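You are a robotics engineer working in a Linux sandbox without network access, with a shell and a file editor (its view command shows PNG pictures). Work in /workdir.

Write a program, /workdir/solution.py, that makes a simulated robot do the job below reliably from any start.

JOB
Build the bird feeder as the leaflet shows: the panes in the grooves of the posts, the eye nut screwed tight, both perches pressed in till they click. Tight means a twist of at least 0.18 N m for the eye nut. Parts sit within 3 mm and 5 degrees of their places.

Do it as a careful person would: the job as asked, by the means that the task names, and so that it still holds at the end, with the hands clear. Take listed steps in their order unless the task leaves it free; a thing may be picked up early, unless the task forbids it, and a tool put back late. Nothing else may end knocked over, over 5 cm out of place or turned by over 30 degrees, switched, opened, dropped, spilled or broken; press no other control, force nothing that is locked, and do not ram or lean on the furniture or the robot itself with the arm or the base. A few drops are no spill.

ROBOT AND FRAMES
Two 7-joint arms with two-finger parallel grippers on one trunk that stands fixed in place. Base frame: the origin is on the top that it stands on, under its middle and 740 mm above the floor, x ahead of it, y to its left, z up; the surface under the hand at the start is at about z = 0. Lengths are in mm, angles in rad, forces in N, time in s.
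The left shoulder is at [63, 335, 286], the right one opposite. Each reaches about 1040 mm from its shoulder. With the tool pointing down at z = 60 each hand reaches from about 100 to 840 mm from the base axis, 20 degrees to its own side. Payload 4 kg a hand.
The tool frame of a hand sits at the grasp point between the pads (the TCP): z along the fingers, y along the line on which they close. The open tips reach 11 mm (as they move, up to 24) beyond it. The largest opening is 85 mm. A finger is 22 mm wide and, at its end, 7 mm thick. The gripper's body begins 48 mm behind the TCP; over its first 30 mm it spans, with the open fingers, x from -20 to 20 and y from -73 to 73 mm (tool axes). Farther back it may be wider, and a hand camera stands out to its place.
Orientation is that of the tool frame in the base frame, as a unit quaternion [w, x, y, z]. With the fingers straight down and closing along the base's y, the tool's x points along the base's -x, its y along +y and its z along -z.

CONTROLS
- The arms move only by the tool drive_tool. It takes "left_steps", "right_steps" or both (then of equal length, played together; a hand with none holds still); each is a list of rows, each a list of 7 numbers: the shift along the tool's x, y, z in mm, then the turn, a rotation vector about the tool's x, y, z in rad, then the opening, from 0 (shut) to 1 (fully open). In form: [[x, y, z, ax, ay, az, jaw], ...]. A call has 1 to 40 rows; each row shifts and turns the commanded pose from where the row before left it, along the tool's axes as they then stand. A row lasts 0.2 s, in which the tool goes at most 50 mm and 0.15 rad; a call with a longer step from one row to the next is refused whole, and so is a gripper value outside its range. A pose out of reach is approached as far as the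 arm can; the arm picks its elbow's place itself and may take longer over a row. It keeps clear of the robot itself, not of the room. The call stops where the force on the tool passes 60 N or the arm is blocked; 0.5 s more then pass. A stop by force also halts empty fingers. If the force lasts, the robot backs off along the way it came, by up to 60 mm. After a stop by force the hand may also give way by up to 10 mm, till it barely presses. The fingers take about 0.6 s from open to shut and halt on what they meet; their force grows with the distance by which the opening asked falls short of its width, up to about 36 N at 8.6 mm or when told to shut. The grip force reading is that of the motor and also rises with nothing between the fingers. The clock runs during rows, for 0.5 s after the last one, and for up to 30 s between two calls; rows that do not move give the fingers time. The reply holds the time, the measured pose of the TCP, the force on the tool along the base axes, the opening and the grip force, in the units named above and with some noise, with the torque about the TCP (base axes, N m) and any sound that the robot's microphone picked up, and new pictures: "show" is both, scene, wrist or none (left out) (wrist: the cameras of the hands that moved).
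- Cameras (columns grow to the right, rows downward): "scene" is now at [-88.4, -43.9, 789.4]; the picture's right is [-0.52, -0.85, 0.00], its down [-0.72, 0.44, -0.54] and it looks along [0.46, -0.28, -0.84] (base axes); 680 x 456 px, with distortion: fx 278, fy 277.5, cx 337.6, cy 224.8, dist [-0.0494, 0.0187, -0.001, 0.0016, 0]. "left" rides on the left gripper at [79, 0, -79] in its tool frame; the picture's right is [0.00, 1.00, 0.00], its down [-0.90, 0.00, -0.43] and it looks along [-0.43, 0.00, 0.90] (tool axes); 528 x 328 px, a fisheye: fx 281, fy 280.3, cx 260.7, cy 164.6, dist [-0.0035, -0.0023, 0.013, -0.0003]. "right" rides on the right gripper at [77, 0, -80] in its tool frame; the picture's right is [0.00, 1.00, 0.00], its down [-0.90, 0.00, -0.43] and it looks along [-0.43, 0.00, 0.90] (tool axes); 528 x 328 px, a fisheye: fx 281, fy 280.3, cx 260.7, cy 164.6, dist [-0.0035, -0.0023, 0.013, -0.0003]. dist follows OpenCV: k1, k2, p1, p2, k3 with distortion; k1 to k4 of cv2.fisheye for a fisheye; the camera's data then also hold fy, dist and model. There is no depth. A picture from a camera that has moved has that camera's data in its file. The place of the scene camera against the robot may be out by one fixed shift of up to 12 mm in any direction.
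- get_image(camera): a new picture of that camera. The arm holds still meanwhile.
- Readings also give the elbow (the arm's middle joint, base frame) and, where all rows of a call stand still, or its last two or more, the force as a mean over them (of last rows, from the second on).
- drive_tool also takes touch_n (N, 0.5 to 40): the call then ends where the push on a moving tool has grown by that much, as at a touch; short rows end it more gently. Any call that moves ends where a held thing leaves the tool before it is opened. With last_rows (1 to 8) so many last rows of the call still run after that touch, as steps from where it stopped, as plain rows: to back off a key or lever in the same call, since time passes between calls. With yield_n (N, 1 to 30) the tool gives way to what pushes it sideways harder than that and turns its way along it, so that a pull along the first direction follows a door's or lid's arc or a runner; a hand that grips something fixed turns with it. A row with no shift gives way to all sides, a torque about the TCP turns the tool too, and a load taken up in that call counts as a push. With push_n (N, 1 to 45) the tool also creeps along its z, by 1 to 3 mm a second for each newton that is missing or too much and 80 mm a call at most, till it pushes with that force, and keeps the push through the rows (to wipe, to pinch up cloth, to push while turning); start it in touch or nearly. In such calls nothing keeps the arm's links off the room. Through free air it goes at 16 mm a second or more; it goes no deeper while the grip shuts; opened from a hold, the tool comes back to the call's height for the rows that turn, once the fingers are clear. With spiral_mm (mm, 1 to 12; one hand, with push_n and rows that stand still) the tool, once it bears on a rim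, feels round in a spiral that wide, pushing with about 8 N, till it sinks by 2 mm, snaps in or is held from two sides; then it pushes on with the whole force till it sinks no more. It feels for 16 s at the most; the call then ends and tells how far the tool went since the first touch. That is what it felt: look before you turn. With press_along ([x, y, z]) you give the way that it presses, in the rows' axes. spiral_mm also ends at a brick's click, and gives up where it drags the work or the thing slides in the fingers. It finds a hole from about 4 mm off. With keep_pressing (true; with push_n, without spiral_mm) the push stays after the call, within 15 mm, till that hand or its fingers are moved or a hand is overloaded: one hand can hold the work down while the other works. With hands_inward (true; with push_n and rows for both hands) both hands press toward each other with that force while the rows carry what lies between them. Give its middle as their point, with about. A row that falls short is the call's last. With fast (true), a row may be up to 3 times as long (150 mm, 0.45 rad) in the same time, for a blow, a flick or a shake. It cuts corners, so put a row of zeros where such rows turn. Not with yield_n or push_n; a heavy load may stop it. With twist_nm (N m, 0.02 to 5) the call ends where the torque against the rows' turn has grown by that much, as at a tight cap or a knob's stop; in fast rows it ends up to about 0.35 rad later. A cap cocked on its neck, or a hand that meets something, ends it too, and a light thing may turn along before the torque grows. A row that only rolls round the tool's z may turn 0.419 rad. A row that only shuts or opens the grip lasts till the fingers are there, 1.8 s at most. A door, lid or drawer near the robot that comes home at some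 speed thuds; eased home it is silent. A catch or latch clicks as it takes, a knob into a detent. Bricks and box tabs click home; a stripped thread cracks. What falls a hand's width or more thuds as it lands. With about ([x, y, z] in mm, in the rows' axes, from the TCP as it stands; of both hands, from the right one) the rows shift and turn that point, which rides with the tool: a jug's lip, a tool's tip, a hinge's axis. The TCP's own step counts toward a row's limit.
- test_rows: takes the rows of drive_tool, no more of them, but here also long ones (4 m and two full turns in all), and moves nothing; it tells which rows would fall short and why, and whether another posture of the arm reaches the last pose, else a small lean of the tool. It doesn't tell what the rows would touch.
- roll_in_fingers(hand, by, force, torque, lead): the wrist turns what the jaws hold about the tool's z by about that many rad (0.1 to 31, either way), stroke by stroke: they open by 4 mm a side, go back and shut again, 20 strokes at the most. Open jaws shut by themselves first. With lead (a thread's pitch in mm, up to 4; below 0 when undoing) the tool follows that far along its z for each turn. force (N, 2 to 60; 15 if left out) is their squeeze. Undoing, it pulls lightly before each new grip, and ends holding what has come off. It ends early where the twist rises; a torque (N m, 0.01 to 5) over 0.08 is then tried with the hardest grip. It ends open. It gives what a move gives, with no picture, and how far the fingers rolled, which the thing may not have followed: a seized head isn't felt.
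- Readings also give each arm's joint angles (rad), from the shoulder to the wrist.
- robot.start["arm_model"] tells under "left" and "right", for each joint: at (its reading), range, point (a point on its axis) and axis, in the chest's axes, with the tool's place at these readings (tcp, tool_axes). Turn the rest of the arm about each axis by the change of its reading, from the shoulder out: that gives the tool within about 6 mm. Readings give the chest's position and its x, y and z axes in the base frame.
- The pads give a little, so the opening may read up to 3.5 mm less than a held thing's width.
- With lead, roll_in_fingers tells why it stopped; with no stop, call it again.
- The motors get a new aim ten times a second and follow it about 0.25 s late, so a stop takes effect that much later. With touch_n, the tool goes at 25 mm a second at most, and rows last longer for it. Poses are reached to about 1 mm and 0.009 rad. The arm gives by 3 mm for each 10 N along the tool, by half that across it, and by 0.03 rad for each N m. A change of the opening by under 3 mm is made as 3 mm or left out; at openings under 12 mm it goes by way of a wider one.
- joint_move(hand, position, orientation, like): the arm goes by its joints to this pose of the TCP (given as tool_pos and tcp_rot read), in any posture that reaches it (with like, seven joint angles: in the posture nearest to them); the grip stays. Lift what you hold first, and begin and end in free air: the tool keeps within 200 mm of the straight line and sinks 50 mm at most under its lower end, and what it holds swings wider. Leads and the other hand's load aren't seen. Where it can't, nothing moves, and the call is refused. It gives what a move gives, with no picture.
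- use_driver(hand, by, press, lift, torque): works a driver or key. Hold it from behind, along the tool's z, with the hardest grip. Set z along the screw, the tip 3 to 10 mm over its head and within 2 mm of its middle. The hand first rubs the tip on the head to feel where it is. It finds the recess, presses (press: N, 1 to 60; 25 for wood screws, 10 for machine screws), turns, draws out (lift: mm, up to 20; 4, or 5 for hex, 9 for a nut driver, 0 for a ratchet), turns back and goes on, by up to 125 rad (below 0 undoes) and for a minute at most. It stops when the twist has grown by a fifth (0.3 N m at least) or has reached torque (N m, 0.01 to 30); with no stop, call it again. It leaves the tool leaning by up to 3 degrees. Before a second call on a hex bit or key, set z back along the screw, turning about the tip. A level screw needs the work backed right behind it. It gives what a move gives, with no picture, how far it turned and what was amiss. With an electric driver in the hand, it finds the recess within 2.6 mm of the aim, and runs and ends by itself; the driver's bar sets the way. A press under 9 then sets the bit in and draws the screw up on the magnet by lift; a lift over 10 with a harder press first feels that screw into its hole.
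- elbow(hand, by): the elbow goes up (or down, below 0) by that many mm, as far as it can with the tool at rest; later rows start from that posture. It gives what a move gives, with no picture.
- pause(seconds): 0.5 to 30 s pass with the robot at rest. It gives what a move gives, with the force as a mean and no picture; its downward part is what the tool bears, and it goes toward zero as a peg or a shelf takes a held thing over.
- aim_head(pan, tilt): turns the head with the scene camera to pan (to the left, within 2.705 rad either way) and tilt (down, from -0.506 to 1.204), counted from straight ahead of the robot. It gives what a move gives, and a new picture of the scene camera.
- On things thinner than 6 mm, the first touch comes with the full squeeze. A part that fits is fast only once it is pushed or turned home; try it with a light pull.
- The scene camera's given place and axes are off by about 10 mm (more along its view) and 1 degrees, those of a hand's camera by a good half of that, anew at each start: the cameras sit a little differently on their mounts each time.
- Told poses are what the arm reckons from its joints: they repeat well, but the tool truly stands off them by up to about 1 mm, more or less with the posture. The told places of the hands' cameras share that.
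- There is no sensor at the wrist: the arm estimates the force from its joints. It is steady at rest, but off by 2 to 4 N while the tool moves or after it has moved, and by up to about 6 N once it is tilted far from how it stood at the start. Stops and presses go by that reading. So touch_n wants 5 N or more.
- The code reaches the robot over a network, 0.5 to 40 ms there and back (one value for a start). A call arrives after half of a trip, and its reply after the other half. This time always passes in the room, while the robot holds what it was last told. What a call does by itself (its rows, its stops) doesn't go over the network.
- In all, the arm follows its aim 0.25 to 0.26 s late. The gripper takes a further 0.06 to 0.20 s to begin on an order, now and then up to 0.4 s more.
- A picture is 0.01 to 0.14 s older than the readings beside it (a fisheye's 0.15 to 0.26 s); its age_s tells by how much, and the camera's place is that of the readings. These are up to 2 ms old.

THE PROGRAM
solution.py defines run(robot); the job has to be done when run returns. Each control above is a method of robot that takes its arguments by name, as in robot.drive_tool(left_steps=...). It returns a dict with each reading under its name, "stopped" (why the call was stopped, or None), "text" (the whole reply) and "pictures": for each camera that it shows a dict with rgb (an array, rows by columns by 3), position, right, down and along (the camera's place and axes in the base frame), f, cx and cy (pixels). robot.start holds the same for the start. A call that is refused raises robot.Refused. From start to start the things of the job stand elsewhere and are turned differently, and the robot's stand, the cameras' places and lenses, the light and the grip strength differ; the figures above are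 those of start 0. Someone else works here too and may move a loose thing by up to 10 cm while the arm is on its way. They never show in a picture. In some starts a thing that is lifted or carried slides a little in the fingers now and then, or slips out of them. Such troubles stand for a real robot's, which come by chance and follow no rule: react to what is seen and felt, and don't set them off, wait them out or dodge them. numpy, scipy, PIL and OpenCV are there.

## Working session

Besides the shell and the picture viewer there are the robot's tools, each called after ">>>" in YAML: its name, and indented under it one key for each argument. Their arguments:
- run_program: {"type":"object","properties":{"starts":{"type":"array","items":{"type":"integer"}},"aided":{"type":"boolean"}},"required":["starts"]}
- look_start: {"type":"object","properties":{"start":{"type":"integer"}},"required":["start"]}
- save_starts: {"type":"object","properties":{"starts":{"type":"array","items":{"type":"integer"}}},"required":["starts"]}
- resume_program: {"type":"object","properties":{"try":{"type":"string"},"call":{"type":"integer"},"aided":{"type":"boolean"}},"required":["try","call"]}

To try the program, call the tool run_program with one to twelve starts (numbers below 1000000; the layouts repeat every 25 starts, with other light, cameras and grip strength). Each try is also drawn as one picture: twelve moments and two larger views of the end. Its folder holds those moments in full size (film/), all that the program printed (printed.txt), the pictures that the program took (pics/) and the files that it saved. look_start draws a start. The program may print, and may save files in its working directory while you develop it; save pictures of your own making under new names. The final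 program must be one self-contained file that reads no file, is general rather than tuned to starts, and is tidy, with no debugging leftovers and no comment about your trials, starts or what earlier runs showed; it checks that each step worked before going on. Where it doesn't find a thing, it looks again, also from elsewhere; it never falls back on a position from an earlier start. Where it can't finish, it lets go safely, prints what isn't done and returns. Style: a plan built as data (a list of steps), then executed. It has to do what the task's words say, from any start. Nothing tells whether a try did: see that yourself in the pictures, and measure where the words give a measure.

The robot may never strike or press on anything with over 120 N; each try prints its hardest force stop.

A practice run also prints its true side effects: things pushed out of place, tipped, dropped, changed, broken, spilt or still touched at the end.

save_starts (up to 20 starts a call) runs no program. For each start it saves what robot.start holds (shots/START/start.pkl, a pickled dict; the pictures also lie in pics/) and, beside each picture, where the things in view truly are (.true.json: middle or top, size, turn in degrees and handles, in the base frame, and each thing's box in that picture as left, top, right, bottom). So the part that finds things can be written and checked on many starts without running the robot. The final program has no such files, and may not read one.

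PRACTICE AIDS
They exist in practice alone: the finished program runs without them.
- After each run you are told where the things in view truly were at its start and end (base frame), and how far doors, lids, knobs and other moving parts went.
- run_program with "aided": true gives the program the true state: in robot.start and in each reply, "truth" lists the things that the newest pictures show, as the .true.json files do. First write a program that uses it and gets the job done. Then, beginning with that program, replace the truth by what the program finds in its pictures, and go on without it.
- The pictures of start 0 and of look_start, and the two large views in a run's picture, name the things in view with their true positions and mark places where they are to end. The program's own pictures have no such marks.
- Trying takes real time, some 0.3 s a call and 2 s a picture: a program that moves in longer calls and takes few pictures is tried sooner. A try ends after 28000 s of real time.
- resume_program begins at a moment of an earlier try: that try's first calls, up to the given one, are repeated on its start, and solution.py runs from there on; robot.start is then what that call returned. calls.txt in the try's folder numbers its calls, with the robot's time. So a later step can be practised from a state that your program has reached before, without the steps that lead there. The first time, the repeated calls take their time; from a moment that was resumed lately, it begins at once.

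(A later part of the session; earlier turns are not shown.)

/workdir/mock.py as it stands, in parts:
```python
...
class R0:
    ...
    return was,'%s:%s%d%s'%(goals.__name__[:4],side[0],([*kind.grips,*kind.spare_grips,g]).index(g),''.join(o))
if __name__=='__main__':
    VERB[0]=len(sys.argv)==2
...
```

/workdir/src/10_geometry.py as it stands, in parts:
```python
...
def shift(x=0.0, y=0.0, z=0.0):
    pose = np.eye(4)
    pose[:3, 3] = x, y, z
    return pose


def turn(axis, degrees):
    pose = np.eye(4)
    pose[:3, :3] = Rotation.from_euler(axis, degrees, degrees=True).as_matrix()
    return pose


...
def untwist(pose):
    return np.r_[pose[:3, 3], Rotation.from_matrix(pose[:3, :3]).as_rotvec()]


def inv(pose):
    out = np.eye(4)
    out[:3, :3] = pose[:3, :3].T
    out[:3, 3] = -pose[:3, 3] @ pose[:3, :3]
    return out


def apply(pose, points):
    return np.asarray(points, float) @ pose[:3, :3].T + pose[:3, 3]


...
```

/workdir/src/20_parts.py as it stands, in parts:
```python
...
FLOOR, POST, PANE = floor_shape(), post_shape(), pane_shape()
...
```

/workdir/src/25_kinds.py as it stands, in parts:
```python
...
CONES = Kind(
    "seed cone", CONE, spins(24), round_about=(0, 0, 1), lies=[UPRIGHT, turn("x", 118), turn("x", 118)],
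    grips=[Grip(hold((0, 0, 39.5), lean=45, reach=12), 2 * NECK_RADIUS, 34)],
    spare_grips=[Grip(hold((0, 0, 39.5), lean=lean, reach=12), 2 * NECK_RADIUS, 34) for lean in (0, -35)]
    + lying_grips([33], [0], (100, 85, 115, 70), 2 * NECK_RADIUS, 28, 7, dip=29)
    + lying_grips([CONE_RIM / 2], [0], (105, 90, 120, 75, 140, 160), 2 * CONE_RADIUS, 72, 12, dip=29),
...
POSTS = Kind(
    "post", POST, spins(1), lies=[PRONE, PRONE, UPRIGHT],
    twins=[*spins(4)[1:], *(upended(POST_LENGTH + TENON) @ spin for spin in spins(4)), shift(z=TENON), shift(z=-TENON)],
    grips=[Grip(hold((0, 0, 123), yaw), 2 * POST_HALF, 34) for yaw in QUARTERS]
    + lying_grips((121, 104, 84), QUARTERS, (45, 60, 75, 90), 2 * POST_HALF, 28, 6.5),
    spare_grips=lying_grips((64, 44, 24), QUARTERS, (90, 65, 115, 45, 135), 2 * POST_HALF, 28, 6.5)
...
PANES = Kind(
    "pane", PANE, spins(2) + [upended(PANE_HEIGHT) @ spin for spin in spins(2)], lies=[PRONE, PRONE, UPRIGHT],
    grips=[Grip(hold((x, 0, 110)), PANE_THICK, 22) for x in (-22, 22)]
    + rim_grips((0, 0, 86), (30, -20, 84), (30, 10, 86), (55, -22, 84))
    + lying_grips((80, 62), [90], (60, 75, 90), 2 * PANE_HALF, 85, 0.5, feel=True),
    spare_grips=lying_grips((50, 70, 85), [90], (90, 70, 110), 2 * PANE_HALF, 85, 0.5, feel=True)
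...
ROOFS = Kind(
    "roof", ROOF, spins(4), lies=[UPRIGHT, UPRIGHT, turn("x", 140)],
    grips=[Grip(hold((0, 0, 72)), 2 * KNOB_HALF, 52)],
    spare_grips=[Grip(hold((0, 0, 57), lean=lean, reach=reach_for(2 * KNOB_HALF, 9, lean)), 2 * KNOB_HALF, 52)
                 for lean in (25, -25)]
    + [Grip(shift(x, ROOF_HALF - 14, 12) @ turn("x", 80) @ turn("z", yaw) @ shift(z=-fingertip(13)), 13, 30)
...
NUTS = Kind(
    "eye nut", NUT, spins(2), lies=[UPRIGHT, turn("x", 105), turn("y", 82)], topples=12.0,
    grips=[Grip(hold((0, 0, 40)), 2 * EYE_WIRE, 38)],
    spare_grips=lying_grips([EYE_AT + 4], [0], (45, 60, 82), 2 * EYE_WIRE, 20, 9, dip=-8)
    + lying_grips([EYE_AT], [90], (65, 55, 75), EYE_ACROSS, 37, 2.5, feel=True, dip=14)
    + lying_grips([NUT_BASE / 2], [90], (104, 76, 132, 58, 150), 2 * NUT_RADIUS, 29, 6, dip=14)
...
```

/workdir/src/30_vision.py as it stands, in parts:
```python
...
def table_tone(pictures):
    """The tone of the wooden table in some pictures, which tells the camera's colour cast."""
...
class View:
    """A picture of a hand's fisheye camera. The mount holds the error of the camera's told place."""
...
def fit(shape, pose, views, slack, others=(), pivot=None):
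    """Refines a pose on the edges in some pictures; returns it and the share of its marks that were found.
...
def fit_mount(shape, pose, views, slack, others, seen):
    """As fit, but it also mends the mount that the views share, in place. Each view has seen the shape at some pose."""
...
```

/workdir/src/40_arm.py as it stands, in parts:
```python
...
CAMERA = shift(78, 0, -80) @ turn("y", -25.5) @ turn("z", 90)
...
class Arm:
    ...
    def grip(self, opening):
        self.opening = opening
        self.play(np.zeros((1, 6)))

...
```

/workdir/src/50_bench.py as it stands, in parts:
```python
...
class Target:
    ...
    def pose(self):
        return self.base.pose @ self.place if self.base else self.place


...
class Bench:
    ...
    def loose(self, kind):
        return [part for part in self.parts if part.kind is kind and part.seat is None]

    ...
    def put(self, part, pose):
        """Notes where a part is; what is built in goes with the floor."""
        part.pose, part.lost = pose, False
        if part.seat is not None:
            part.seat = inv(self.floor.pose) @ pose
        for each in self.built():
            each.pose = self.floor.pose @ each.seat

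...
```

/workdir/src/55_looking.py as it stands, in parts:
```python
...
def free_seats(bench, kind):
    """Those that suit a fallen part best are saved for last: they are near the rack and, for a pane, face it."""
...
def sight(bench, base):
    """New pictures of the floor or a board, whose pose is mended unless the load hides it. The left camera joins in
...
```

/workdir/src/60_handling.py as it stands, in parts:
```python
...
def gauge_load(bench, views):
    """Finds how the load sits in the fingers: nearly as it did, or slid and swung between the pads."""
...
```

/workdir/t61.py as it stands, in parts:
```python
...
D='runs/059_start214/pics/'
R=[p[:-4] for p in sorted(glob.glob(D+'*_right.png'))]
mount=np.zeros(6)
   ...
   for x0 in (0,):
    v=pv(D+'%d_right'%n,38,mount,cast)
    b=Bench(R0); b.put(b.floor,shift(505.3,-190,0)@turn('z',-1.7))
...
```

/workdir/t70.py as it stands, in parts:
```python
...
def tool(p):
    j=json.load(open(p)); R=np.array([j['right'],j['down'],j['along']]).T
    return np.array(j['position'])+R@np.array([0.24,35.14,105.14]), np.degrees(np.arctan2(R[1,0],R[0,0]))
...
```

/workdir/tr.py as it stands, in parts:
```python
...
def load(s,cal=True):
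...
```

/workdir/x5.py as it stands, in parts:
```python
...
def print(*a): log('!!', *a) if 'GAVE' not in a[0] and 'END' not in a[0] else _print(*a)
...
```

```bash
cd /workdir && cut -c1-230 runs/063_start231/printed.txt | head -50; grep -h "entered" runs/06[01]*/log.txt runs/05[67]*/log.txt | head -5; for d in runs/04[8]* runs/05[67]* runs/061* runs/039*; do [ -f $d/log.txt ] && awk '/STEP .* start the eye nut/{f=1} /STEP .* screw the eye/{f=0} f' $d/log.txt | grep -A0 -B1 "entered" | cut -c1-200 | sed "s|^|${d#runs/} |"; done
```

```text
start [516.3, -221.2, 244.7] [-0.001, 0.896, -0.443, -0.001] [-2.1, 0.2, -1.2] [0.48, -0.3, -0.17] 5.6 None
     {'name': 'bird feeder floor', 'centre': [516.0, -221.0, 101.0], 'size': [150.0, 244.0, 201.0], 'yaw': 97.0, 'tilt': 0, 'foot_top_z': [0.0, 201.0]}
     {'name': 'feeder roof', 'centre': [516.0, -220.0, 161.0], 'size': [164.0, 164.0, 68.0], 'yaw': 97.0, 'tilt': 0, 'foot_top_z': [127.0, 195.0]}
     {'name': 'eye nut', 'centre': [517.0, -221.0, 220.0], 'size': [28.0, 20.0, 39.0], 'yaw': -53.0, 'tilt': 0, 'foot_top_z': [201.0, 239.0]}
touch [516.3, -221.2, 244.7] [-0.001, 0.896, -0.443, -0.001] [-1.7, -0.8, -1.0] [0.52, -0.29, -0.14] 5.6 stopped in row 3 (right hand): the force on the tool changed by as much as was asked; the commanded pose now lies on the row'
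t: 688.5
left_tool_pos: [441.0, 480.5, 330.3]
left_tcp_rot: [-0.002, 1.0, 0.0, 0.0]
left_wrist_force: [0.5, 0.5, -0.4]
left_moment: [0.0, 0.0, 0.01]
left_finger_gap: 85.1
left_grip_force: 0.1
left_joint angles: [-0.059, 0.243, 0.417, 1.518, -0.096, 1.4, 0.482]
left_elbow: [162.9, 341.9, 693.9]
right_tool_pos: [516.3, -221.2, 244.7]
right_tcp_rot: [-0.001, 0.896, -0.443, -0.001]
right_wrist_force: [-1.7, -0.8, -1.0]
right_moment: [0.52, -0.29, -0.14]
right_finger_gap: 5.6
right_grip_force: 28.0
right_joint angles: [0.789, 0.531, 0.892, 1.532, -0.426, 1.285, -0.761]
right_elbow: [218.8, -181.0, 
     {'name': 'bird feeder floor', 'centre': [517.0, -221.0, 101.0], 'size': [150.0, 244.0, 201.0], 'yaw': 97.0, 'tilt': 0, 'foot_top_z': [0.0, 201.0]}
     {'name': 'feeder roof', 'centre': [516.0, -220.0, 161.0], 'size': [164.0, 164.0, 68.0], 'yaw': 97.0, 'tilt': 0, 'foot_top_z': [127.0, 195.0]}
     {'name': 'eye nut', 'centre': [517.0, -221.0, 220.0], 'size': [28.0, 20.0, 39.0], 'yaw': -53.0, 'tilt': 0, 'foot_top_z': [201.0, 239.0]}
lift [516.4, -222.3, 256.4] [0.001, 0.896, -0.445, 0.003] [0.4, -2.0, -1.4] [0.41, -0.11, -0.25] 5.6 None
     {'name': 'bird feeder floor', 'centre': [517.0, -221.0, 101.0], 'size': [150.0, 244.0, 201.0], 'yaw': 97.0, 'tilt': 0, 'foot_top_z': [0.0, 201.0]}
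     {'name': 'feeder roof', 'centre': [517.0, -221.0, 161.0], 'size': [164.0, 164.0, 68.0], 'yaw': 98.0, 'tilt': 0, 'foot_top_z': [127.0, 195.0]}
     {'name': 'eye nut', 'centre': [517.0, -222.0, 231.0], 'size': [28.0, 20.0, 39.0], 'yaw': -53.0, 'tilt': 1, 'foot_top_z': [212.0, 251.0]}
down [516.2, -222.0, 244.8] [0.002, 0.896, -0.445, 0.002] [-0.5, -1.1, -2.1] [0.27, -0.05, -0.01] 5.6 None
touch [516.2, -222.0, 244.8] [0.001, 0.896, -0.445, 0.002] [-0.2, -0.9, 0.1] [0.27, -0.06, -0.02] 5.6 stopped in row 4 (right hand): the force on the tool changed by as much as was asked; the commanded pose now lies on the row's l

     {'name': 'bird feeder floor', 'centre': [516.0, -222.0, 101.0], 'size': [150.0, 244.0, 201.0], 'yaw': 97.0, 'tilt': 0, 'foot_top_z': [0.0, 201.0]}
     {'name': 'feeder roof', 'centre': [516.0, -221.0, 161.0], 'size': [164.0, 164.0, 68.0], 'yaw': 97.0, 'tilt': 0, 'foot_top_z': [127.0, 195.0]}
     {'name': 'eye nut', 'centre': [516.0, -222.0, 220.0], 'size': [28.0, 20.0, 39.0], 'yaw': -53.0, 'tilt': 0, 'foot_top_z': [201.0, 239.0]}
lift [516.5, -222.0, 256.3] [0.001, 0.896, -0.445, 0.004] [-0.3, -0.9, 0.6] [0.23, -0.11, -0.18] 5.6 None
     {'name': 'bird feeder floor', 'centre': [516.0, -222.0, 101.0], 'size': [150.0, 244.0, 201.0], 'yaw': 97.0, 'tilt': 0, 'foot_top_z': [0.0, 201.0]}
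     {'name': 'feeder roof', 'centre': [516.0, -221.0, 161.0], 'size': [164.0, 164.0, 68.0], 'yaw': 98.0, 'tilt': 0, 'foot_top_z': [127.0, 195.0]}
     {'name': 'eye nut', 'centre': [517.0, -222.0, 231.0], 'size': [28.0, 20.0, 39.0], 'yaw': -53.0, 'tilt': 0, 'foot_top_z': [212.0, 251.0]}
down [516.5, -221.7, 244.5] [0.002, 0.896, -0.445, 0.005] [-0.7, -0.3, 0.7] [0.15, -0.34, -0.07] 5.6 None
touch [516.5, -221.7, 244.5] [0.002, 0.896, -0.445, 0.004] [-0.5, -0.3, 0.7] [0.14, -0.34, -0.08] 5.6 stopped in row 4 (right hand): the force on the tool changed by as much as was asked; the commanded pose now lies on the row's l

     {'name': 'bird feeder floor', 'centre': [517.0, -221.0, 101.0], 'size': [150.0, 244.0, 201.0], 'yaw': 98.0, 'tilt': 0, 'foot_top_z': [0.0, 201.0]}
     {'name': 'feeder roof', 'centre': [517.0, -221.0, 161.0], 'size': [164.0, 164.0, 68.0], 'yaw': 98.0, 'tilt': 0, 'foot_top_z': [127.0, 195.0]}
     {'name': 'eye nut', 'centre': [517.0, -221.0, 220.0], 'size': [28.0, 20.0, 39.0], 'yaw': -53.0, 'tilt': 0, 'foot_top_z': [201.0, 239.0]}
lift [516.8, -221.8, 256.4] [-0.001, 0.896, -0.445, 0.002] [0.7, -1.4, -0.5] [0.17, 0.03, -0.15] 5.6 None
     {'name': 'bird feeder floor', 'centre': [516.0, -220.0, 101.0], 'size': [150.0, 244.0, 201.0], 'yaw': 98.0, 'tilt': 0, 'foot_top_z': [0.0, 201.0]}
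     {'name': 'feeder roof', 'centre': [515.0, -220.0, 161.0], 'size': [164.0, 164.0, 68.0], 'yaw': 98.0, 'tilt': 0, 'foot_top_z': [127.0, 195.0]}
     {'name': 'eye nut', 'centre': [517.0, -221.0, 231.0], 'size': [28.0, 20.0, 39.0], 'yaw': -53.0, 'tilt': 1, 'foot_top_z': [212.0, 251.0]}
down [516.5, -221.9, 244.6] [-0.001, 0.896, -0.445, 0.0] [0.6, -2.0, -1.4] [0.32, -0.03, -0.24] 5.6 None
   entered False 176.17 [ 1.4 -1.4  4.2] [0 0] [-0.   -0.19 -6.84]
   entered False 9.03 [ 1.3 -0.7  1.8] [0 0] [-0.19 -0.13 -6.97]
   entered False 9.23 [ 0.8 -0.3  4. ] [0 0] [-0.09 -0.4  -6.77]
   entered False 9.19 [1.8 0.6 3.1] [0 0] [-0.39  0.18 -6.81]
   entered False 8.37 [-0.4 -0.6  2.7] [0 0] [ 0.19  0.08 -7.63]
048_start152       [537 t1165] touch [506.7, 65.4, 35.6] f [-0.7, -1.4, 5.5] m [0.54, -0.46, -0.11] row 7 (left hand)
048_start152    entered True -0.07 [-0.7 -1.4  5.5] [0. 0.] [0.43 0.11 0.01]
048_start152 --
048_start152       [554 t1199] touch [509.8, -210.0, 244.9] f [0.8, -0.6, 1.0] m [-0.07, 0.21, -0.1] row 7 (right hand)
048_start152    entered True 4.45 [ 0.8 -0.6  1. ] [0. 0.] [0.18 0.19 0.44]
048_start152 --
048_start152    held perch v[165] 0.93 moved [0.05 0.47 0.23] [ 0.   0.1 -0.1] -> [ 616.86 -212.43   54.05] [-0.1  0.1 88.9] 7.6 6.5 0.0
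048_start152    entered False 6.49 [ 0.1 -0.4  2.6] [0 0] [ 0.15  0.76 -4.49]
048_start152 --
048_start152       [604 t1310] ODD left [0.3, 1.0, -0.5, 1.9, -2.0, 0.5, -0.1] [402.5, -164.3, 52.9]
048_start152    entered False 5.73 [ 1.6 -0.9  2.3] [0 0] [ 0.57  0.16 -5.36]
048_start159       [779 t1734] touch [476.1, 70.5, 36.4] f [-2.2, -3.3, -0.5] m [-0.03, -0.19, 0.69] row 7 (right hand)
048_start159    entered True 0.31 [-2.2 -3.3 -0.5] [0. 0.] [-0.54  0.11  0.37]
048_start159 --
048_start159       [819 t1822] touch [493.8, 76.4, 37.3] f [-1.2, 1.3, -1.4] m [-0.58, -0.16, 0.23] row 7 (left hand)
048_start159    entered True 0.48 [-1.2  1.3 -1.4] [0. 0.] [ 0.31 -0.15  0.54]
048_start159 --
048_start159       [834 t1850] touch [529.5, -225.5, 240.5] f [-2.1, -0.7, 1.0] m [-0.12, -0.04, -0.28] row 7 (right hand)
048_start159    entered True 3.29 [-2.1 -0.7  1. ] [0. 0.] [ 0.43  1.02 -0.71]
048_start159 --
048_start159    held perch v[263] 1.00 moved [ 0.04 -0.05 -0.04] [-0.  -0.1  0.1] -> [ 422.01 -226.71   53.26] [-29.9   0.2  90.7] 9.0 7.3 0.0
048_start159    entered False 3.5 [1.1 1.2 0.1] [0 0] [-0.46  3.63 -6.53]
048_start159 --
048_start159    held perch v[267] 0.96 moved [ 0.12  0.25 -0.02] [ 0.  -0.  -0.4] -> [ 636.46 -222.6    52.75] [-0.1 -0.2 90.3] 7.8 6.3 0.0
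048_start159    entered False 5.36 [-0.1  0.4 -1.2] [0 0] [ 0.06  0.48 -5.45]
048_start164       [715 t1456] touch [504.1, 90.0, 46.9] f [1.3, 0.0, 2.0] m [0.24, 0.16, -0.42] row 6 (left hand)
048_start164    entered True 0.78 [1.3 0.  2. ] [0. 0.] [0.59 0.31 0.85]
048_start164 --
048_start164       [756 t1557] touch [581.0, -728.9, 29.2] f [-1.5, -0.2, 1.1] m [-0.04, -0.21, 0.05] row 7 (right hand)
048_start164    entered True 0.44 [-1.5 -0.2  1.1] [0. 0.] [-0.79 -0.24 -0.77]
048_start164 --
048_start164       [777 t1608] touch [475.0, 92.0, 36.4] f [-0.1, -3.3, 1.2] m [0.71, 0.19, 0.08] row 7 (right hand)
048_start164    entered True -0.07 [-0.1 -3.3  1.2] [0. 0.] [ 0.85 -0.48 -0.08]
048_start164 --
048_start164       [789 t1630] touch [504.6, -163.0, 240.0] f [-0.7, -0.1, -0.8] m [-0.05, 0.06, 0.06] row 8 (right hand)
048_start164    entered True 2.84 [-0.7 -0.1 -0.8] [0. 0.] [-0.46  1.01 -1.17]
048_start164 --
048_start164    held perch v[245] 1.00 moved [ 0.07 -0.21  0.08] [-0.  -0.   0.3] -> [ 614.07 -163.6    52.63] [-0.2 -0.3 89.7] 9.8 8.7 0.0
048_start164    entered False 5.94 [1.6 0.6 1.2] [0 0] [ 0.36 -0.09 -5.03]
048_start164 --
048_start164       [838 t1741] ODD left [0.4, 0.9, -0.1, 2.0, -1.9, 0.8, -0.1] [398.5, -118.9, 52.8]
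048_start164    entered False 5.85 [ 1.2  1.7 -0.4] [0 0] [ 0.6   0.35 -5.05]
048_start168       [538 t1260] touch [578.7, -726.9, 34.4] f [-0.9, 1.0, 1.9] m [-0.11, 0.04, 0.05] row 6 (right hand)
048_start168    entered True 0.96 [-0.9  1.   1.9] [0. 0.] [-0.5  -0.95 -0.34]
048_start168 --
048_start168       [561 t1316] touch [474.2, 75.8, 37.7] f [0.9, -2.7, 2.3] m [0.26, 0.55, 0.3] row 6 (right hand)
048_start168    entered True 2.02 [ 0.9 -2.7  2.3] [0. 0.] [-0.32 -0.07  1.75]
048_start168 --
048_start168    held eye nut v[224] 0.82 moved [-0.16 -0.1   0.04] [ 0.1  0.2 -0. ] -> [ 560.94 -753.7    26.1 ] [104.4   7.7 153.5] 8.1 7.2 0.0
048_start168    entered False -6.03 [ 0.  -1.5  5. ] [0. 0.] [ 0.7  -5.93  0.93]
048_start168 --
048_start168       [702 t1718] touch [572.5, -718.2, 30.4] f [2.6, 1.5, 0.1] m [-0.15, 0.59, -0.11] row 6 (right hand)
048_start168    entered True 2.36 [2.6 1.5 0.1] [0. 0.] [ 0.43 -0.07  2.62]
048_start168 --
048_start168       [730 t1777] touch [435.2, 152.4, 42.2] f [1.5, -2.4, 2.9] m [0.46, 0.58, 0.07] row 4 (right hand)
048_start168    entered True 4.06 [ 1.5 -2.4  2.9] [0. 0.] [-0.07  0.03  4.11]
048_start168 --
048_start168       [742 t1798] touch [577.9, -101.0, 240.2] f [-0.7, -0.3, 2.1] m [0.11, 0.17, -0.04] row 8 (right hand)
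048_start168    entered True 2.81 [-0.7 -0.3  2.1] [0. 0.] [ 0.75 -0.22 -1.19]
048_start168 --
048_start168    held perch v[251] 0.96 moved [-0.19  0.13  0.69] [ 0.  -0.   0.2] -> [ 486.81 -159.86   54.3 ] [-29.6  -0.1 122.6] 8.8 8.0 0.0
048_start168    entered False 4.37 [ 1.3 -0.3 -2.2] [0 0] [ 0.91  3.54 -5.61]
048_start168 --
048_start168    held perch v[254] 0.94 moved [ 0.21  0.11 -0.23] [ 0.  -0.2 -0.2] -> [669.86 -44.53  52.62] [ 45.   -0.3 122.1] 6.7 5.5 0.0
048_start168    entered False 3.6 [-0.3 -0.4 -2.1] [0 0] [-0.74 -5.08 -5.35]
048_start170       [449 t956] touch [514.0, 91.4, 37.3] f [0.9, -0.6, 2.7] m [0.23, -0.01, -0.11] row 6 (left hand)
048_start170    entered True 1.42 [ 0.9 -0.6  2.7] [0. 0.] [-0.4   0.05  1.4 ]
048_start170 --
048_start170       [488 t1048] touch [480.7, 84.3, 34.1] f [-2.3, -3.8, 1.3] m [0.2, -0.07, 0.64] row 6 (right hand)
048_start170    entered True 1.8 [-2.3 -3.8  1.3] [0. 0.] [-0.64  0.37  1.88]
048_start170 --
048_start170       [502 t1074] touch [509.8, -266.2, 241.0] f [1.4, -0.6, -0.1] m [-0.05, 0.33, 0.09] row 6 (right hand)
048_start170    entered True 5.47 [ 1.4 -0.6 -0.1] [0. 0.] [-1.55 -0.66  1.46]
048_start170 --
048_start170    held perch v[146] 0.98 moved [0.16 0.41 0.18] [ 0.   0.  -0.3] -> [ 616.16 -248.91   52.25] [-0.1 -0.2 99.6] 7.2 5.8 0.0
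048_start170    entered False 5.23 [ 1.5  0.1 -0.1] [0 0] [-0.27  0.36 -5.89]
048_start170 --
048_start170    held perch v[157] 0.96 moved [ 0.03 -0.07  0.8 ] [-0.  -0.7 -0.1] -> [ 405.03 -286.15   53.83] [-30.   -0.5 100.2] 10.4 9.4 0.0
048_start170    entered False 5.89 [-1.7 -0.8  2.1] [0 0] [-0.43  2.19 -4.7 ]
048_start171    held eye nut v[137] 0.83 moved [ 0.29  0.45 -0.08] [-0.1 -0.  -0. ] -> [ 582.74 -726.18   33.69] [-117.4    1.8  130.4] 1.7 1.4 0.0
048_start171    entered False -4.31 [1.  0.  1.6] [0. 0.] [-1.72  4.58  0.66]
048_start171 --
048_start171       [552 t1687] touch [568.7, -720.9, 35.1] f [0.9, 0.4, 0.9] m [0.23, -0.18, -0.32] row 6 (right hand)
048_start171    entered True 0.87 [0.9 0.4 0.9] [0. 0.] [-0.02 -0.3   0.84]
048_start171 --
048_start171    held eye nut v[159] 0.96 moved [ 0.17 -0.11  0.26] [ 0.3 -0.1 -0. ] -> [ 561.72 -752.09   31.08] [-112.6   -0.2  -28.2] 3.3 1.2 0.0
048_start171    entered False -3.48 [ 0.1 -1.2  2.5] [0. 0.] [1.21 3.42 0.7 ]
048_start171 --
048_start171       [629 t1869] touch [567.8, -726.0, 28.8] f [1.7, -0.8, -0.8] m [-0.05, -0.1, -0.13] row 7 (right hand)
048_start171    entered True 0.8 [ 1.7 -0.8 -0.8] [0. 0.] [-0.36  0.94 -0.09]
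048_start171 --
048_start171       [650 t1923] touch [476.9, 83.2, 37.9] f [1.6, 0.2, 0.6] m [-0.07, 0.03, 0.02] row 6 (right hand)
048_start171    entered True 0.2 [1.6 0.2 0.6] [0. 0.] [-0.06  1.36  0.36]
048_start171 --
048_start171       [662 t1946] touch [519.5, -215.7, 240.3] f [1.3, -0.8, 0.2] m [0.13, 0.01, 0.01] row 7 (right hand)
048_start171    entered True 2.98 [ 1.3 -0.8  0.2] [0. 0.] [-0.28  0.26 -1.02]
048_start171 --
048_start171    held perch v[175] 0.96 moved [ 0.2  -0.14  0.05] [-0.  -0.1 -0.2] -> [ 627.37 -226.74   52.72] [ 0.  -0.2 83.8] 6.7 5.7 0.0
048_start171    entered False 5.35 [1.8 2.7 0.4] [0 0] [ 0.03 -0.45 -5.67]
048_start171 --
048_start171       [710 t2052] ODD left [1.1, 0.9, 0.4, 2.1, -2.5, 0.9, 0.2] [406.2, -163.5, 48.7]
048_start171    entered False 3.48 [2.8 0.5 0.1] [0 0] [ 0.04 -3.39 -6.81]
056_start190       [932 t2208] touch [500.7, 64.5, 54.7] f [0.7, 0.5, -0.1] m [-0.07, 0.38, -0.06] row 6 (right hand)
056_start190    entered True 0.55 [ 0.7  0.5 -0.1] [0. 0.] [-1.1  -0.13  0.57]
056_start190 --
056_start190       [944 t2229] touch [538.5, -173.9, 240.6] f [1.6, 0.4, -0.7] m [0.01, 0.55, -0.01] row 7 (right hand)
056_start190    entered True 3.3 [ 1.6  0.4 -0.7] [0. 0.] [ 0.35 -0.16 -0.71]
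056_start190 --
056_start190    held perch v[247] 0.96 moved [ 0.57 -0.18  0.62] [-0.  0.  0.] -> [ 431.89 -192.2    54.28] [-30.   -0.1  99.5] 8.8 8.1 0.0
056_start190    entered False 3.78 [-1.2  1.2  1.9] [0 0] [ 0.49  3.49 -6.31]
056_start190 --
056_start190    held perch v[251] 1.00 moved [ 0.04 -0.18  0.28] [-0.   0.1  0.1] -> [ 645.31 -156.47   54.08] [29.9 -0.  99.8] 8.3 7.2 0.0
056_start190    entered False 6.6 [-2.4 -2.4  0.9] [0 0] [-0.21 -2.36 -3.62]
056_start191       [782 t1602] touch [483.8, 72.9, 38.7] f [-0.2, 2.6, 3.7] m [0.14, 0.49, -0.49] row 5 (right hand)
056_start191    entered True 2.87 [-0.2  2.6  3.7] [0. 0.] [-0.2   0.69  2.91]
056_start191 --
056_start191       [794 t1624] touch [549.9, -217.1, 240.0] f [-1.1, 0.9, 2.2] m [-0.26, -0.22, 0.08] row 7 (right hand)
056_start191    entered True 3.25 [-1.1  0.9  2.2] [0. 0.] [ 0.17  0.14 -0.75]
056_start191 --
056_start191    held perch v[251] 0.98 moved [ 0.7  -0.03  0.18] [-0.   0.  -0.1] -> [ 444.86 -187.23   53.69] [-30.   -0.1  74.3] 9.1 8.7 0.0
056_start191    entered False 3.75 [-0.1  1.  -0.6] [0 0] [-0.97  3.67 -6.27]
056_start191 --
056_start191       [874 t1791] touch [602.8, 17.8, 44.9] f [-1.3, 2.2, 0.5] m [-0.24, -0.04, -0.01] row 6 (left hand)
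056_start191    entered True 0.61 [-1.3  2.2  0.5] [0 0] [-0.54 -0.52  0.74]
056_start191 --
056_start191    held perch v[258] 0.82 moved [ 0.   -0.17  0.02] [-0. -0. -0.] -> [ 654.63 -246.18   53.71] [-15.   -0.1  74.3] 2.7 2.6 0.0
056_start191    entered False 6.23 [-0.4  1.8  1.1] [0 0] [ 0.06  0.84 -4.76]
056_start192       [363 t783] touch [476.0, 82.9, 33.3] f [-1.3, -0.4, 0.3] m [-0.01, 0.07, 0.27] row 7 (right hand)
056_start192    entered True 0.95 [-1.3 -0.4  0.3] [0. 0.] [-0.14  0.65  0.97]
056_start192 --
056_start192       [375 t806] touch [529.3, -229.3, 240.0] f [-0.2, 1.1, 1.6] m [-0.31, -0.11, 0.18] row 7 (right hand)
056_start192    entered True 2.7 [-0.2  1.1  1.6] [0. 0.] [-1.   -0.09 -1.3 ]
056_start192 --
056_start192    held perch v[116] 0.89 moved [ 0.26  0.   -0.03] [ 0.  -0.1  0. ] -> [ 422.63 -248.59   53.27] [-29.8  -0.2 100.1] 7.2 6.1 0.0
056_start192    entered False 4.01 [-1.3  0.8  0.7] [0 0] [ 0.23  4.09 -5.7 ]
056_start192 --
056_start192    held perch v[126] 1.00 moved [ 0.2   0.25 -0.32] [ 0.  -0.2  0.1] -> [ 636.56 -210.62   53.59] [ 45.2   0.  100.2] 8.7 7.5 0.0
056_start192    entered False 4.13 [-1.5  0.1  1. ] [0 0] [-0.39 -5.01 -4.88]
056_start193       [336 t704] touch [562.5, -753.0, 36.5] f [1.2, -0.1, 0.4] m [0.02, 0.22, 0.05] row 8 (right hand)
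056_start193    entered True -1.57 [ 1.2 -0.1  0.4] [0. 0.] [ 0.07 -1.78 -0.56]
056_start193 --
056_start193       [359 t754] touch [570.2, -720.0, 32.5] f [-1.3, -2.1, 1.7] m [0.77, -0.09, 0.38] row 4 (right hand)
056_start193    entered True 2.74 [-1.3 -2.1  1.7] [0. 0.] [0.89 1.04 2.6 ]
056_start193 --
056_start193    held eye nut v[106] 0.93 moved [ 0.07 -0.22  0.09] [-0.   0.1 -0. ] -> [ 521.54 -248.17  216.06] [  0.1   0.1 117.7] 3.8 1.8 0.0
056_start193    entered False -1.5 [1.2 0.3 2.3] [0. 0.] [ 0.15 -0.21 -5.5 ]
056_start193 --
056_start193    held eye nut v[107] 0.93 moved [ 0.02 -0.03  0.07] [-0.  0. -0.] -> [ 521.76 -248.04  216.13] [  0.1   0.1 117.7] 3.3 1.7 0.0
056_start193    entered False -1.58 [ 0.7 -0.9  4.9] [1.5 0.4] [ 1.26  0.39 -5.58]
056_start193 --
056_start193    held eye nut v[108] 1.00 moved [-0.23  0.06 -0.1 ] [-0. -0.  0.] -> [ 522.51 -248.98  215.83] [  0.1   0.1 117.7] 3.0 2.7 0.0
056_start193    entered False -1.34 [ 0.  -0.5  4.3] [-1.5 -0.4] [-2.24 -1.01 -5.34]
056_start193 --
056_start193    held eye nut v[109] 0.86 moved [-0.16 -0.07 -0.02] [-0.  0. -0.] -> [ 522.44 -248.77  215.4 ] [ -0.2  -0.3 117.7] 2.5 1.6 0.0
056_start193    entered False -1.58 [-0.8 -0.5  3.5] [-1.5  0.4] [-1.41  0.12 -5.58]
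056_start193 --
056_start193    held eye nut v[110] 1.00 moved [0.15 0.22 0.09] [ 0.  -0.1  0. ] -> [ 522.55 -248.34  216.4 ] [  0.1   0.1 117.7] 3.4 3.3 0.0
056_start193    entered False -2.54 [-2.3 -1.8  0.8] [ 1.5 -0.4] [ 1.06  0.41 -6.54]
056_start193 --
056_start193    held eye nut v[111] 0.83 moved [0.72 0.05 0.28] [ 0.  -0.2 -0. ] -> [494.3   77.56  23.88] [ -0.2  -0.2 175.3] 2.7 1.9 0.0
056_start193    entered False -4.83 [ 0.  -1.2  3.9] [0. 0.] [-1.15 -0.28 -4.83]
056_start193 --
056_start193       [432 t894] touch [521.3, -249.1, 240.4] f [0.5, 0.2, 0.0] m [0.34, 0.07, 0.08] row 7 (right hand)
056_start193    entered True 3.16 [0.5 0.2 0. ] [0. 0.] [ 0.03  0.7  -0.84]
056_start193 --
056_start193    held perch v[119] 0.96 moved [-0.33  0.15  0.5 ] [ 0.   0.1 -0. ] -> [ 412.29 -241.79   53.55] [-29.9   0.2  86.9] 7.7 7.7 0.0
056_start193    entered False 4.16 [ 3.3 -0.2  1.4] [0 0] [ 0.71  3.08 -6.12]
056_start193 --
056_start193    held perch v[123] 1.00 moved [ 0.57 -0.2   0.83] [-0.   0.7  0.1] -> [ 627.79 -252.86   54.16] [  0.    0.3 -91.9] 2.7 0.6 0.0
056_start193    entered False 5.81 [ 3.6  0.4 -0.3] [0 0] [-0.39 -0.18 -5.13]
056_start194       [430 t936] touch [496.8, 44.2, 50.9] f [0.6, -1.1, -0.7] m [0.53, -0.16, 0.18] row 7 (right hand)
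056_start194    entered True -0.2 [ 0.6 -1.1 -0.7] [0. 0.] [-0.45  0.88 -0.23]
056_start194 --
056_start194       [449 t978] touch [526.1, -249.2, 239.4] f [-0.4, -2.7, -1.4] m [0.45, 0.09, -0.23] row 8 (right hand)
056_start194    entered True 2.88 [-0.4 -2.7 -1.4] [0. 0.] [-0.26  0.78 -1.12]
056_start194 --
056_start194    held perch v[127] 0.93 moved [ 0.1  -0.13  0.58] [-0.   0.2  0. ] -> [ 418.32 -263.95   52.65] [-30.4   0.3  97.9] 7.7 7.5 0.0
056_start194    entered False 3.4 [ 1.3  0.2 -4.3] [0 0] [-0.12  3.64 -6.69]
056_start194 --
056_start194    held perch v[131] 1.00 moved [ 0.23 -0.12  0.05] [-0.  -0.1  0.1] -> [ 633.37 -232.31   55.11] [-0.  -0.1 98.3] 8.3 7.2 0.0
056_start194    entered False 6.59 [-1.4 -1.8 -2.3] [0 0] [ 0.12 -0.52 -4.51]
056_start195       [549 t1285] touch [511.3, -188.7, 240.5] f [0.8, -1.1, 2.6] m [0.18, 0.17, -0.02] row 7 (right hand)
056_start195    entered True 2.89 [ 0.8 -1.1  2.6] [0. 0.] [-0.12  0.32 -1.11]
056_start195 --
056_start195    held perch v[169] 0.96 moved [ 0.17 -0.2   0.19] [-0.  0. -0.] -> [ 404.31 -185.82   53.26] [-29.9  -0.2  88. ] 9.5 9.0 0.0
056_start195    entered False 5.7 [ 0.4 -1.   2.1] [0 0] [-0.54  2.51 -4.67]
056_start195 --
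056_start195    held perch v[173] 0.98 moved [ 0.7  -0.04 -0.9 ] [-0.  -0.9 -0.2] -> [ 620.05 -191.92   53.17] [-0.3 -0.7 88.4] 7.8 6.9 0.0
056_start195    entered False 6.28 [-0.2  0.1  1.9] [0 0] [ 0.64 -0.6  -4.75]
056_start196    held eye nut v[195] 0.84 moved [ 0.39  0.02 -0.24] [ 0.1 -0.1  0.1] -> [ 561.54 -753.73   27.94] [104.4  19.2 156.3] 9.2 8.2 0.0
056_start196    entered False -5.76 [3.8 0.2 1.6] [0. 0.] [ 2.14 -5.25  1.09]
056_start196 --
056_start196       [717 t1737] touch [520.1, -181.6, 241.0] f [3.4, -0.7, 2.5] m [-0.03, 0.5, 0.12] row 7 (right hand)
056_start196    entered True 3.97 [ 3.4 -0.7  2.5] [0. 0.] [-0.22 -0.46 -0.02]
056_start196 --
056_start196    held perch v[238] 0.86 moved [ 0.18 -0.03  0.06] [-0.  0.  0.] -> [ 630.34 -191.53   53.14] [ -0.2   0.6 -95.5] 2.2 1.1 0.0
056_start196    entered False 5.76 [-0.3  0.5  2. ] [0 0] [-0.39  0.32 -5.38]
056_start197       [426 t929] touch [590.4, -738.2, 34.0] f [-1.2, 0.3, 0.8] m [0.03, -0.35, 0.05] row 7 (right hand)
056_start197    entered True 0.93 [-1.2  0.3  0.8] [0. 0.] [0.5  0.93 0.08]
056_start197 --
056_start197       [453 t1000] touch [556.0, -724.2, 32.0] f [-1.5, 0.2, 1.9] m [-0.05, -0.11, 0.29] row 7 (right hand) | ODD right [-0.8, 1.0, -0.3, 2.0, 2.8, 0.8, 0.3] [556.0, -724.2, 32.0]
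056_start197    entered True 0.88 [-1.5  0.2  1.9] [0. 0.] [ 0.05 -0.47  0.79]
056_start197 --
056_start197       [502 t1101] touch [525.4, -190.1, 241.0] f [0.1, -0.7, -0.5] m [0.25, -0.17, 0.08] row 8 (right hand)
056_start197    entered True 2.97 [ 0.1 -0.7 -0.5] [0. 0.] [ 0.63 -0.38 -1.03]
056_start197 --
056_start197    held perch v[156] 0.86 moved [0.03 0.06 0.09] [-0.   0.1 -0.3] -> [ 632.47 -202.15   52.39] [ 0.1 -0.1 83.6] 6.7 5.5 0.0
056_start197    entered False 5.52 [ 3.8  4.  -2.3] [0 0] [-0.4   0.02 -5.67]
056_start198       [356 t845] touch [502.1, 84.4, 47.1] f [-2.2, 0.5, 0.6] m [-0.19, -0.1, 0.13] row 7 (left hand)
056_start198    entered True 0.34 [-2.2  0.5  0.6] [0. 0.] [-0.01  0.11  0.36]
056_start198 --
056_start198       [373 t877] touch [507.9, -163.7, 241.2] f [0.8, 2.0, 0.9] m [-0.09, -0.03, -0.05] row 7 (right hand)
056_start198    entered True 3.39 [0.8 2.  0.9] [0. 0.] [ 0.13 -0.12 -0.61]
056_start198 --
056_start198    held perch v[127] 0.78 moved [ 0.68 -0.09  0.81] [ 0.  -0.5 -0.2] -> [ 399.3  -156.85   54.19] [  0.1  -0.6 -93.9] 0.5 -0.2 0.0
056_start198    entered False 5.48 [-3.1  1.4  0.2] [0 0] [-0.04 -0.44 -5.61]
056_start198 --
056_start198    held perch v[131] 0.88 moved [0.71 0.04 0.65] [ 0.  -0.5  0.1] -> [ 615.47 -171.25   54.16] [  0.1  -0.9 -93.3] 2.5 1.9 0.0
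056_start198    entered False 6.62 [-3.   0.1  0. ] [0 0] [ 0.2   0.04 -4.38]
061_start210       [243 t488] touch [539.4, -209.7, 240.3] f [0.1, -0.7, 2.2] m [-0.05, 0.04, 0.04] row 8 (right hand)
061_start210    entered True 2.95 [ 0.1 -0.7  2.2] [0. 0.] [-0.7  -0.54 -1.06]
061_start213       [295 t628] touch [526.8, -216.6, 242.6] f [0.0, -0.8, 2.9] m [-0.23, 0.15, 0.31] row 6 (right hand)
061_start213    entered True 4.71 [ 0.  -0.8  2.9] [0. 0.] [-1.16 -0.1   0.71]
061_start214       [236 t471] touch [506.8, -189.8, 239.9] f [2.0, -1.8, 2.3] m [0.15, 0.15, 0.01] row 7 (right hand)
061_start214    entered True 3.19 [ 2.  -1.8  2.3] [0. 0.] [-0.83  0.16 -0.82]
061_start218       [254 t520] touch [521.4, -247.0, 240.5] f [-0.2, -1.2, 1.1] m [0.11, -0.2, 0.02] row 7 (right hand)
061_start218    entered True 3.07 [-0.2 -1.2  1.1] [0. 0.] [-0.5   0.13 -0.93]
039_start100       [260 t516] touch [519.8, -181.7, 240.8] f [0.9, -2.4, -0.3] m [0.23, 0.25, 0.12] row 7 (right hand)
039_start100    entered True 3.3 [ 0.9 -2.4 -0.3] [0. 0.] [-0.74  0.24 -0.7 ]
039_start106       [260 t508] touch [522.2, -219.1, 240.7] f [-1.1, 0.4, -0.2] m [-0.13, -0.27, -0.01] row 7 (right hand)
039_start106    entered True 3.88 [-1.1  0.4 -0.2] [0. 0.] [-0.42 -0.43 -0.12]
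039_start108       [238 t484] touch [511.5, -252.0, 241.5] f [-0.7, 0.9, 1.5] m [0.01, -0.21, 0.27] row 7 (right hand)
039_start108    entered True 3.22 [-0.7  0.9  1.5] [0. 0.] [-0.55 -0.22 -0.79]
039_start110       [227 t464] touch [538.8, -208.1, 240.8] f [1.3, -0.7, 1.2] m [-0.08, 0.19, -0.12] row 6 (right hand)
039_start110    entered True 4.87 [ 1.3 -0.7  1.2] [0. 0.] [-0.97  0.61  0.86]
039_start113       [246 t500] touch [526.8, -216.0, 240.1] f [-0.4, 0.8, 1.0] m [-0.01, -0.24, -0.15] row 7 (right hand)
039_start113    entered True 3.02 [-0.4  0.8  1. ] [0. 0.] [-0.3   0.29 -0.98]
039_start117       [225 t467] touch [528.2, -229.7, 241.3] f [0.7, 0.8, 1.0] m [0.06, -0.07, -0.01] row 8 (right hand)
039_start117    entered True 3.44 [0.7 0.8 1. ] [0. 0.] [ 0.32 -0.63 -0.56]
```

```bash
cd /workdir && cat mock.py | head -40 && sed -n 1,283p src/30_vision.py | grep -n "^def \|^class \|    def " && cat > t71.py <<'E'
import json,dev,sys
from mock import *
from PIL import Image
dev.note=lambda *a:None
np.set_printoptions(precision=1,suppress=True,linewidth=200)
def pv(p,gap,mount,cast=None):
    j=json.load(open(p+'.json')); j['rgb']=np.array(Image.open(p+'.png').convert('RGB'))
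    v=View(j,np.eye(4),gap,mount,table_tone([j]) if cast is None else cast); v.tool=v.told@inv(CAMERA); v.tool[:3,3]=apply(v.told,(0.24,35.14,105.14)); v.j=j; return v
def calib(D,P):
    R=[p[:-4] for p in sorted(glob.glob(D+'*_right.png'))]
    mount=np.zeros(6)
    V=[pv(p,85,mount) for p in R[1:9]]; cast=table_tone([v.j for v in V[:3]]); V=[pv(p,85,mount,cast) for p in R[1:9]]
    seen=[fit(FLOOR,P,[v],(9,9,9,.8,.8,.8))[0] for v in V]
    P,sh=fit_mount(FLOOR,P,V,(10,10,.1,.05,.05,4),[],seen); print(P[:3,3],sh,mount)
    return P,mount,cast
if __name__=='__main__':
  D='runs/062_start231/pics/'
  P,mount,cast=calib(D,shift(517,-220,0)@turn('z',7))
  b=Bench(R0); b.put(b.floor,P)
  for k in (POSTS,PANES,ROOFS,CONES):
    for p,s in zip(b.loose(k),k.seats): p.seat=s; p.lost=False
  b.put(b.floor,b.floor.pose); b.put(b.leaflet,shift(345,-238))
  nut=b.loose(NUTS)[0]; nut.lost=False; b.load=nut; b.grip=NUTS.grips[0]; b.target=free_seats(b,NUTS)[0]
  for n in (371,377,379,384,389,394,415,417,422,427,429,434,440,460):
    if n in (371,415,460): b.in_hand=inv(b.grip.pose)
    v=pv(D+'%d_right'%n,5.6,mount,cast); b.arm.pose=v.tool; b.arm.gap=5.6; b.arm.picture=lambda: v
    views=sight(b,b.floor)
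    out=[]
    dev.note=lambda w,*a: out.append(a) if w=='held' else None
    gauge_load(b,views)
    d=untwist(b.grip.pose@b.in_hand)
    print(n,v.tool[:3,3],'floor',b.floor.pose[:3,3],'nut',d[:3],np.degrees(d[3:]),np.round([out[0][2],*out[0][4:]],2))
E
python t71.py
```

```text
from tr import *
DEV=dict(calls=0,n=0,step=0)
exec(open('/workdir/devstate.py').read())
import dev
def note(what,*a):
    if VERB[0]: print('  ',what,*[ps(x) if getattr(x,'shape',0)==(4,4) else x if not isinstance(x,(Part,list)) else '' for x in a])
VERB=[True]; dev.note=note
class R0:
    start=ld('/workdir/shots/0/start.pkl')
def bench_of(d):
    b=Bench(R0); restore(b,d['state']); return b
def truth_bench(s):
    V,T=load(s); b=Bench(R0); K=dict(floor=FLOORS,cone=CONES,post=POSTS,pane=PANES,roof=ROOFS,nut=NUTS,perch=PERCHES,rack=RACKS,tray=BOARDS)
    for k,P in T:
        p=[p for p in b.parts if p.kind is K[k] and p.lost][0]; p.pose=p.home=P; p.lost=False
    b.left.pose=b.left.aim=b.left.parked; b.arm.pose=b.arm.aim=V[13].tool
    return b
def go(b,T):
    o=b.other(b.arm); o.pose=o.aim=o.parked
    r=b.route(b.arm,T,14.0); m=''
    if r is None: r=b.route(b.arm,T,6.0); m='m6' if r else 'NOROUTE'
    b.arm.pose=b.arm.aim=T; return m
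def simulate(b,kind):
    parts=sorted(b.loose(kind),key=lambda p:(p.pose is not p.home,np.linalg.norm(p.middle-b.floor.middle)))
    G=(seats,homes,lay_bys,turnabouts); L=list(itertools.product(G,parts,kind.hands))
    if os.environ.get('ORDER')=='B': L.sort(key=lambda x:x[1].pose is x[1].home)
    for goals,part,side in L:
        b.arm=getattr(b,side); c=choose_grip(b,part,goals(b,part))
        if c: break
    else: return None,'NOGRIP'
    g,P,tg=c; was=part.pose is part.home; part.pose=P; b.arm.opening=b.arm.gap=g.opening; o=[go(b,backed_off(P@g.pose))]
    b.load,b.grip,b.in_hand,b.target=part,g,inv(g.pose),tg; b.arm.gap=g.width; b.arm.pose=b.arm.aim=raised(P@g.pose,30)
    o.append(go(b,raised(mouth_of(b),HOVER)@g.pose).replace('NOROUTE','NOCARRY')); b.load=None; part.pose=tg.pose
    if tg.base is b.floor: part.seat=tg.place
    if tg.base is None:
        up=part.pose[2,:3]; flat=max(((kind.lies[0]@spin)[2,:3] for spin in spins(4)),key=lambda w:w@up)
        if angle_between(up,flat)>kind.topples+1: flat=max(((lie@spin)[2,:3] for lie in kind.lies for spin in spins(24 if kind is CONES else 4)),key=lambda w:w@up)
        R=part.pose@twist(np.r_[0,0,0,unit(np.cross(flat,up))*np.radians(angle_between(flat,up))]); part.pose=raised(R,-apply(R,kind.shape.skin)[:,2].min())
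    b.arm.gap=g.opening; b.arm.pose=b.arm.aim=backed_off(raised(tg.pose,tg.short)@g.pose,35)
    return was,'%s:%s%d%s'%(goals.__name__[:4],side[0],([*kind.grips,*kind.spare_grips,g]).index(g),''.join(o))
8:def tones_of(rgb):
12:def likeness(tones, colours):
18:def table_tone(pictures):
28:class View:
31:    def __init__(self, picture, tool, gap, mount, cast):
46:    def camera(self):
49:    def _spread(self, angle):
53:    def project(self, points, camera=None):
59:    def rays(self, pixels):
68:    def inside(self, pixels, margin=4):
71:    def hidden(self, points, others):
79:    def compare(self, pixels, shape, others):
95:    def colouring(self, shape, pose, others):
103:    def outline(self, shape, pose, others=()):
120:    def slopes(self, pixels, normals, reach):
130:    def edges(self, pixels, normals, reach):
140:def clearness(slope):
147:def fingers(gap):
156:def crowding(pixels, normals, labels):
168:def weights_of(pixels, normals, labels, crowded=0.3):
174:def match(view, shape, pose, others, reach):
187:def sweep(shape, pivot, rest, views, slack, others, reach=24):
213:def solve(residuals, start, slack, softness):
226:def spread(slack):
230:def misses(pairs, pose, mount=None):
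237:def share_found(pairs):
242:def fit(shape, pose, views, slack, others=(), pivot=None):
256:def fit_mount(shape, pose, views, slack, others, seen):
269:def colour_share(shape, pose, views, others):
275:def support(shape, pose, views, others, crowded=0.3):
[ 517.  -220.6   -0. ] 0.9912371134020619 [ 6.6  0.3 10.5 -0.  -0.   0. ]
371 [ 515.8 -220.6  256.6] floor [ 516.4 -221.6    0.1] nut [-0.4  0.2 -3.2] [ 0.  -1.3  0. ] [0.9 2.1 2.2 2. ]
377 [ 517.5 -222.4  255.2] floor [ 520.3 -226.4    0.1] nut [-0.3  0.3 -3.2] [ 0.1 -1.5  0. ] [0.8 2.9 1.3 0. ]
379 [ 521.  -228.   255.4] floor [ 520.5 -226.3    0.4] nut [-0.3  0.2 -3.3] [ 0.1 -1.6 -0. ] [0.9 4.  2.5 0. ]
384 [ 521.3 -227.8  255.3] floor [ 519.2 -226.3    0.5] nut [ 0.   0.1 -3.2] [ 0.3 -2.   0.1] [0.8 3.4 2.  0. ]
389 [ 519.9 -227.4  255.2] floor [ 518.7 -226.3    0.2] nut [ 0.1  0.2 -3.2] [ 0.2 -2.1  0.1] [0.8 2.9 2.3 0. ]
394 [ 520.  -227.1  254.7] floor [ 518.8 -226.3    0. ] nut [ 0.2  0.2 -3.2] [ 0.2 -2.2  0.1] [0.9 3.1 2.6 0. ]
415 [ 518.7 -225.9  256.9] floor [ 522.9 -230.     0.1] nut [ 1.4 -0.1  0.8] [-0.  -0.3 -0. ] [0.7 2.3 1.8 0. ]
417 [ 523.3 -231.2  255.9] floor [ 522.7 -229.8    0.3] nut [ 1.4 -0.1  0.8] [-0.  -0.3  0. ] [0.7 2.6 1.4 0. ]
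422 [ 522.9 -230.6  255. ] floor [ 524.4 -232.     0.1] nut [ 1.5 -0.2  0.8] [-0.  -0.4 -0. ] [0.7 2.4 1.4 0. ]
427 [ 524.5 -233.8  254.9] floor [ 522.9 -236.4    0.3] nut [ 1.5 -0.1  0.8] [-0.  -0.4 -0. ] [0.7 2.4 1.4 0. ]
429 [ 523.7 -237.   255.4] floor [ 522.9 -236.3    0.2] nut [ 1.5 -0.2  0.8] [-0.  -0.5 -0. ] [0.7 2.4 1.4 0. ]
434 [ 523.8 -237.5  255.9] floor [ 523.1 -236.6    0.2] nut [ 1.5 -0.2  0.8] [-0.  -0.5 -0. ] [0.7 2.4 1.4 0. ]
440 [ 524.1 -237.   256.1] floor [ 523.2 -236.5    0.2] nut [ 1.5 -0.2  0.8] [-0.  -0.5 -0. ] [0.7 2.5 1.3 0. ]
460 [ 522.7 -236.2  256.2] floor [ 523.9 -236.7    0.1] nut [-0.1  0.  -0.2] [ 0.  -0.2  0. ] [1.  2.7 1.9 0. ]
```

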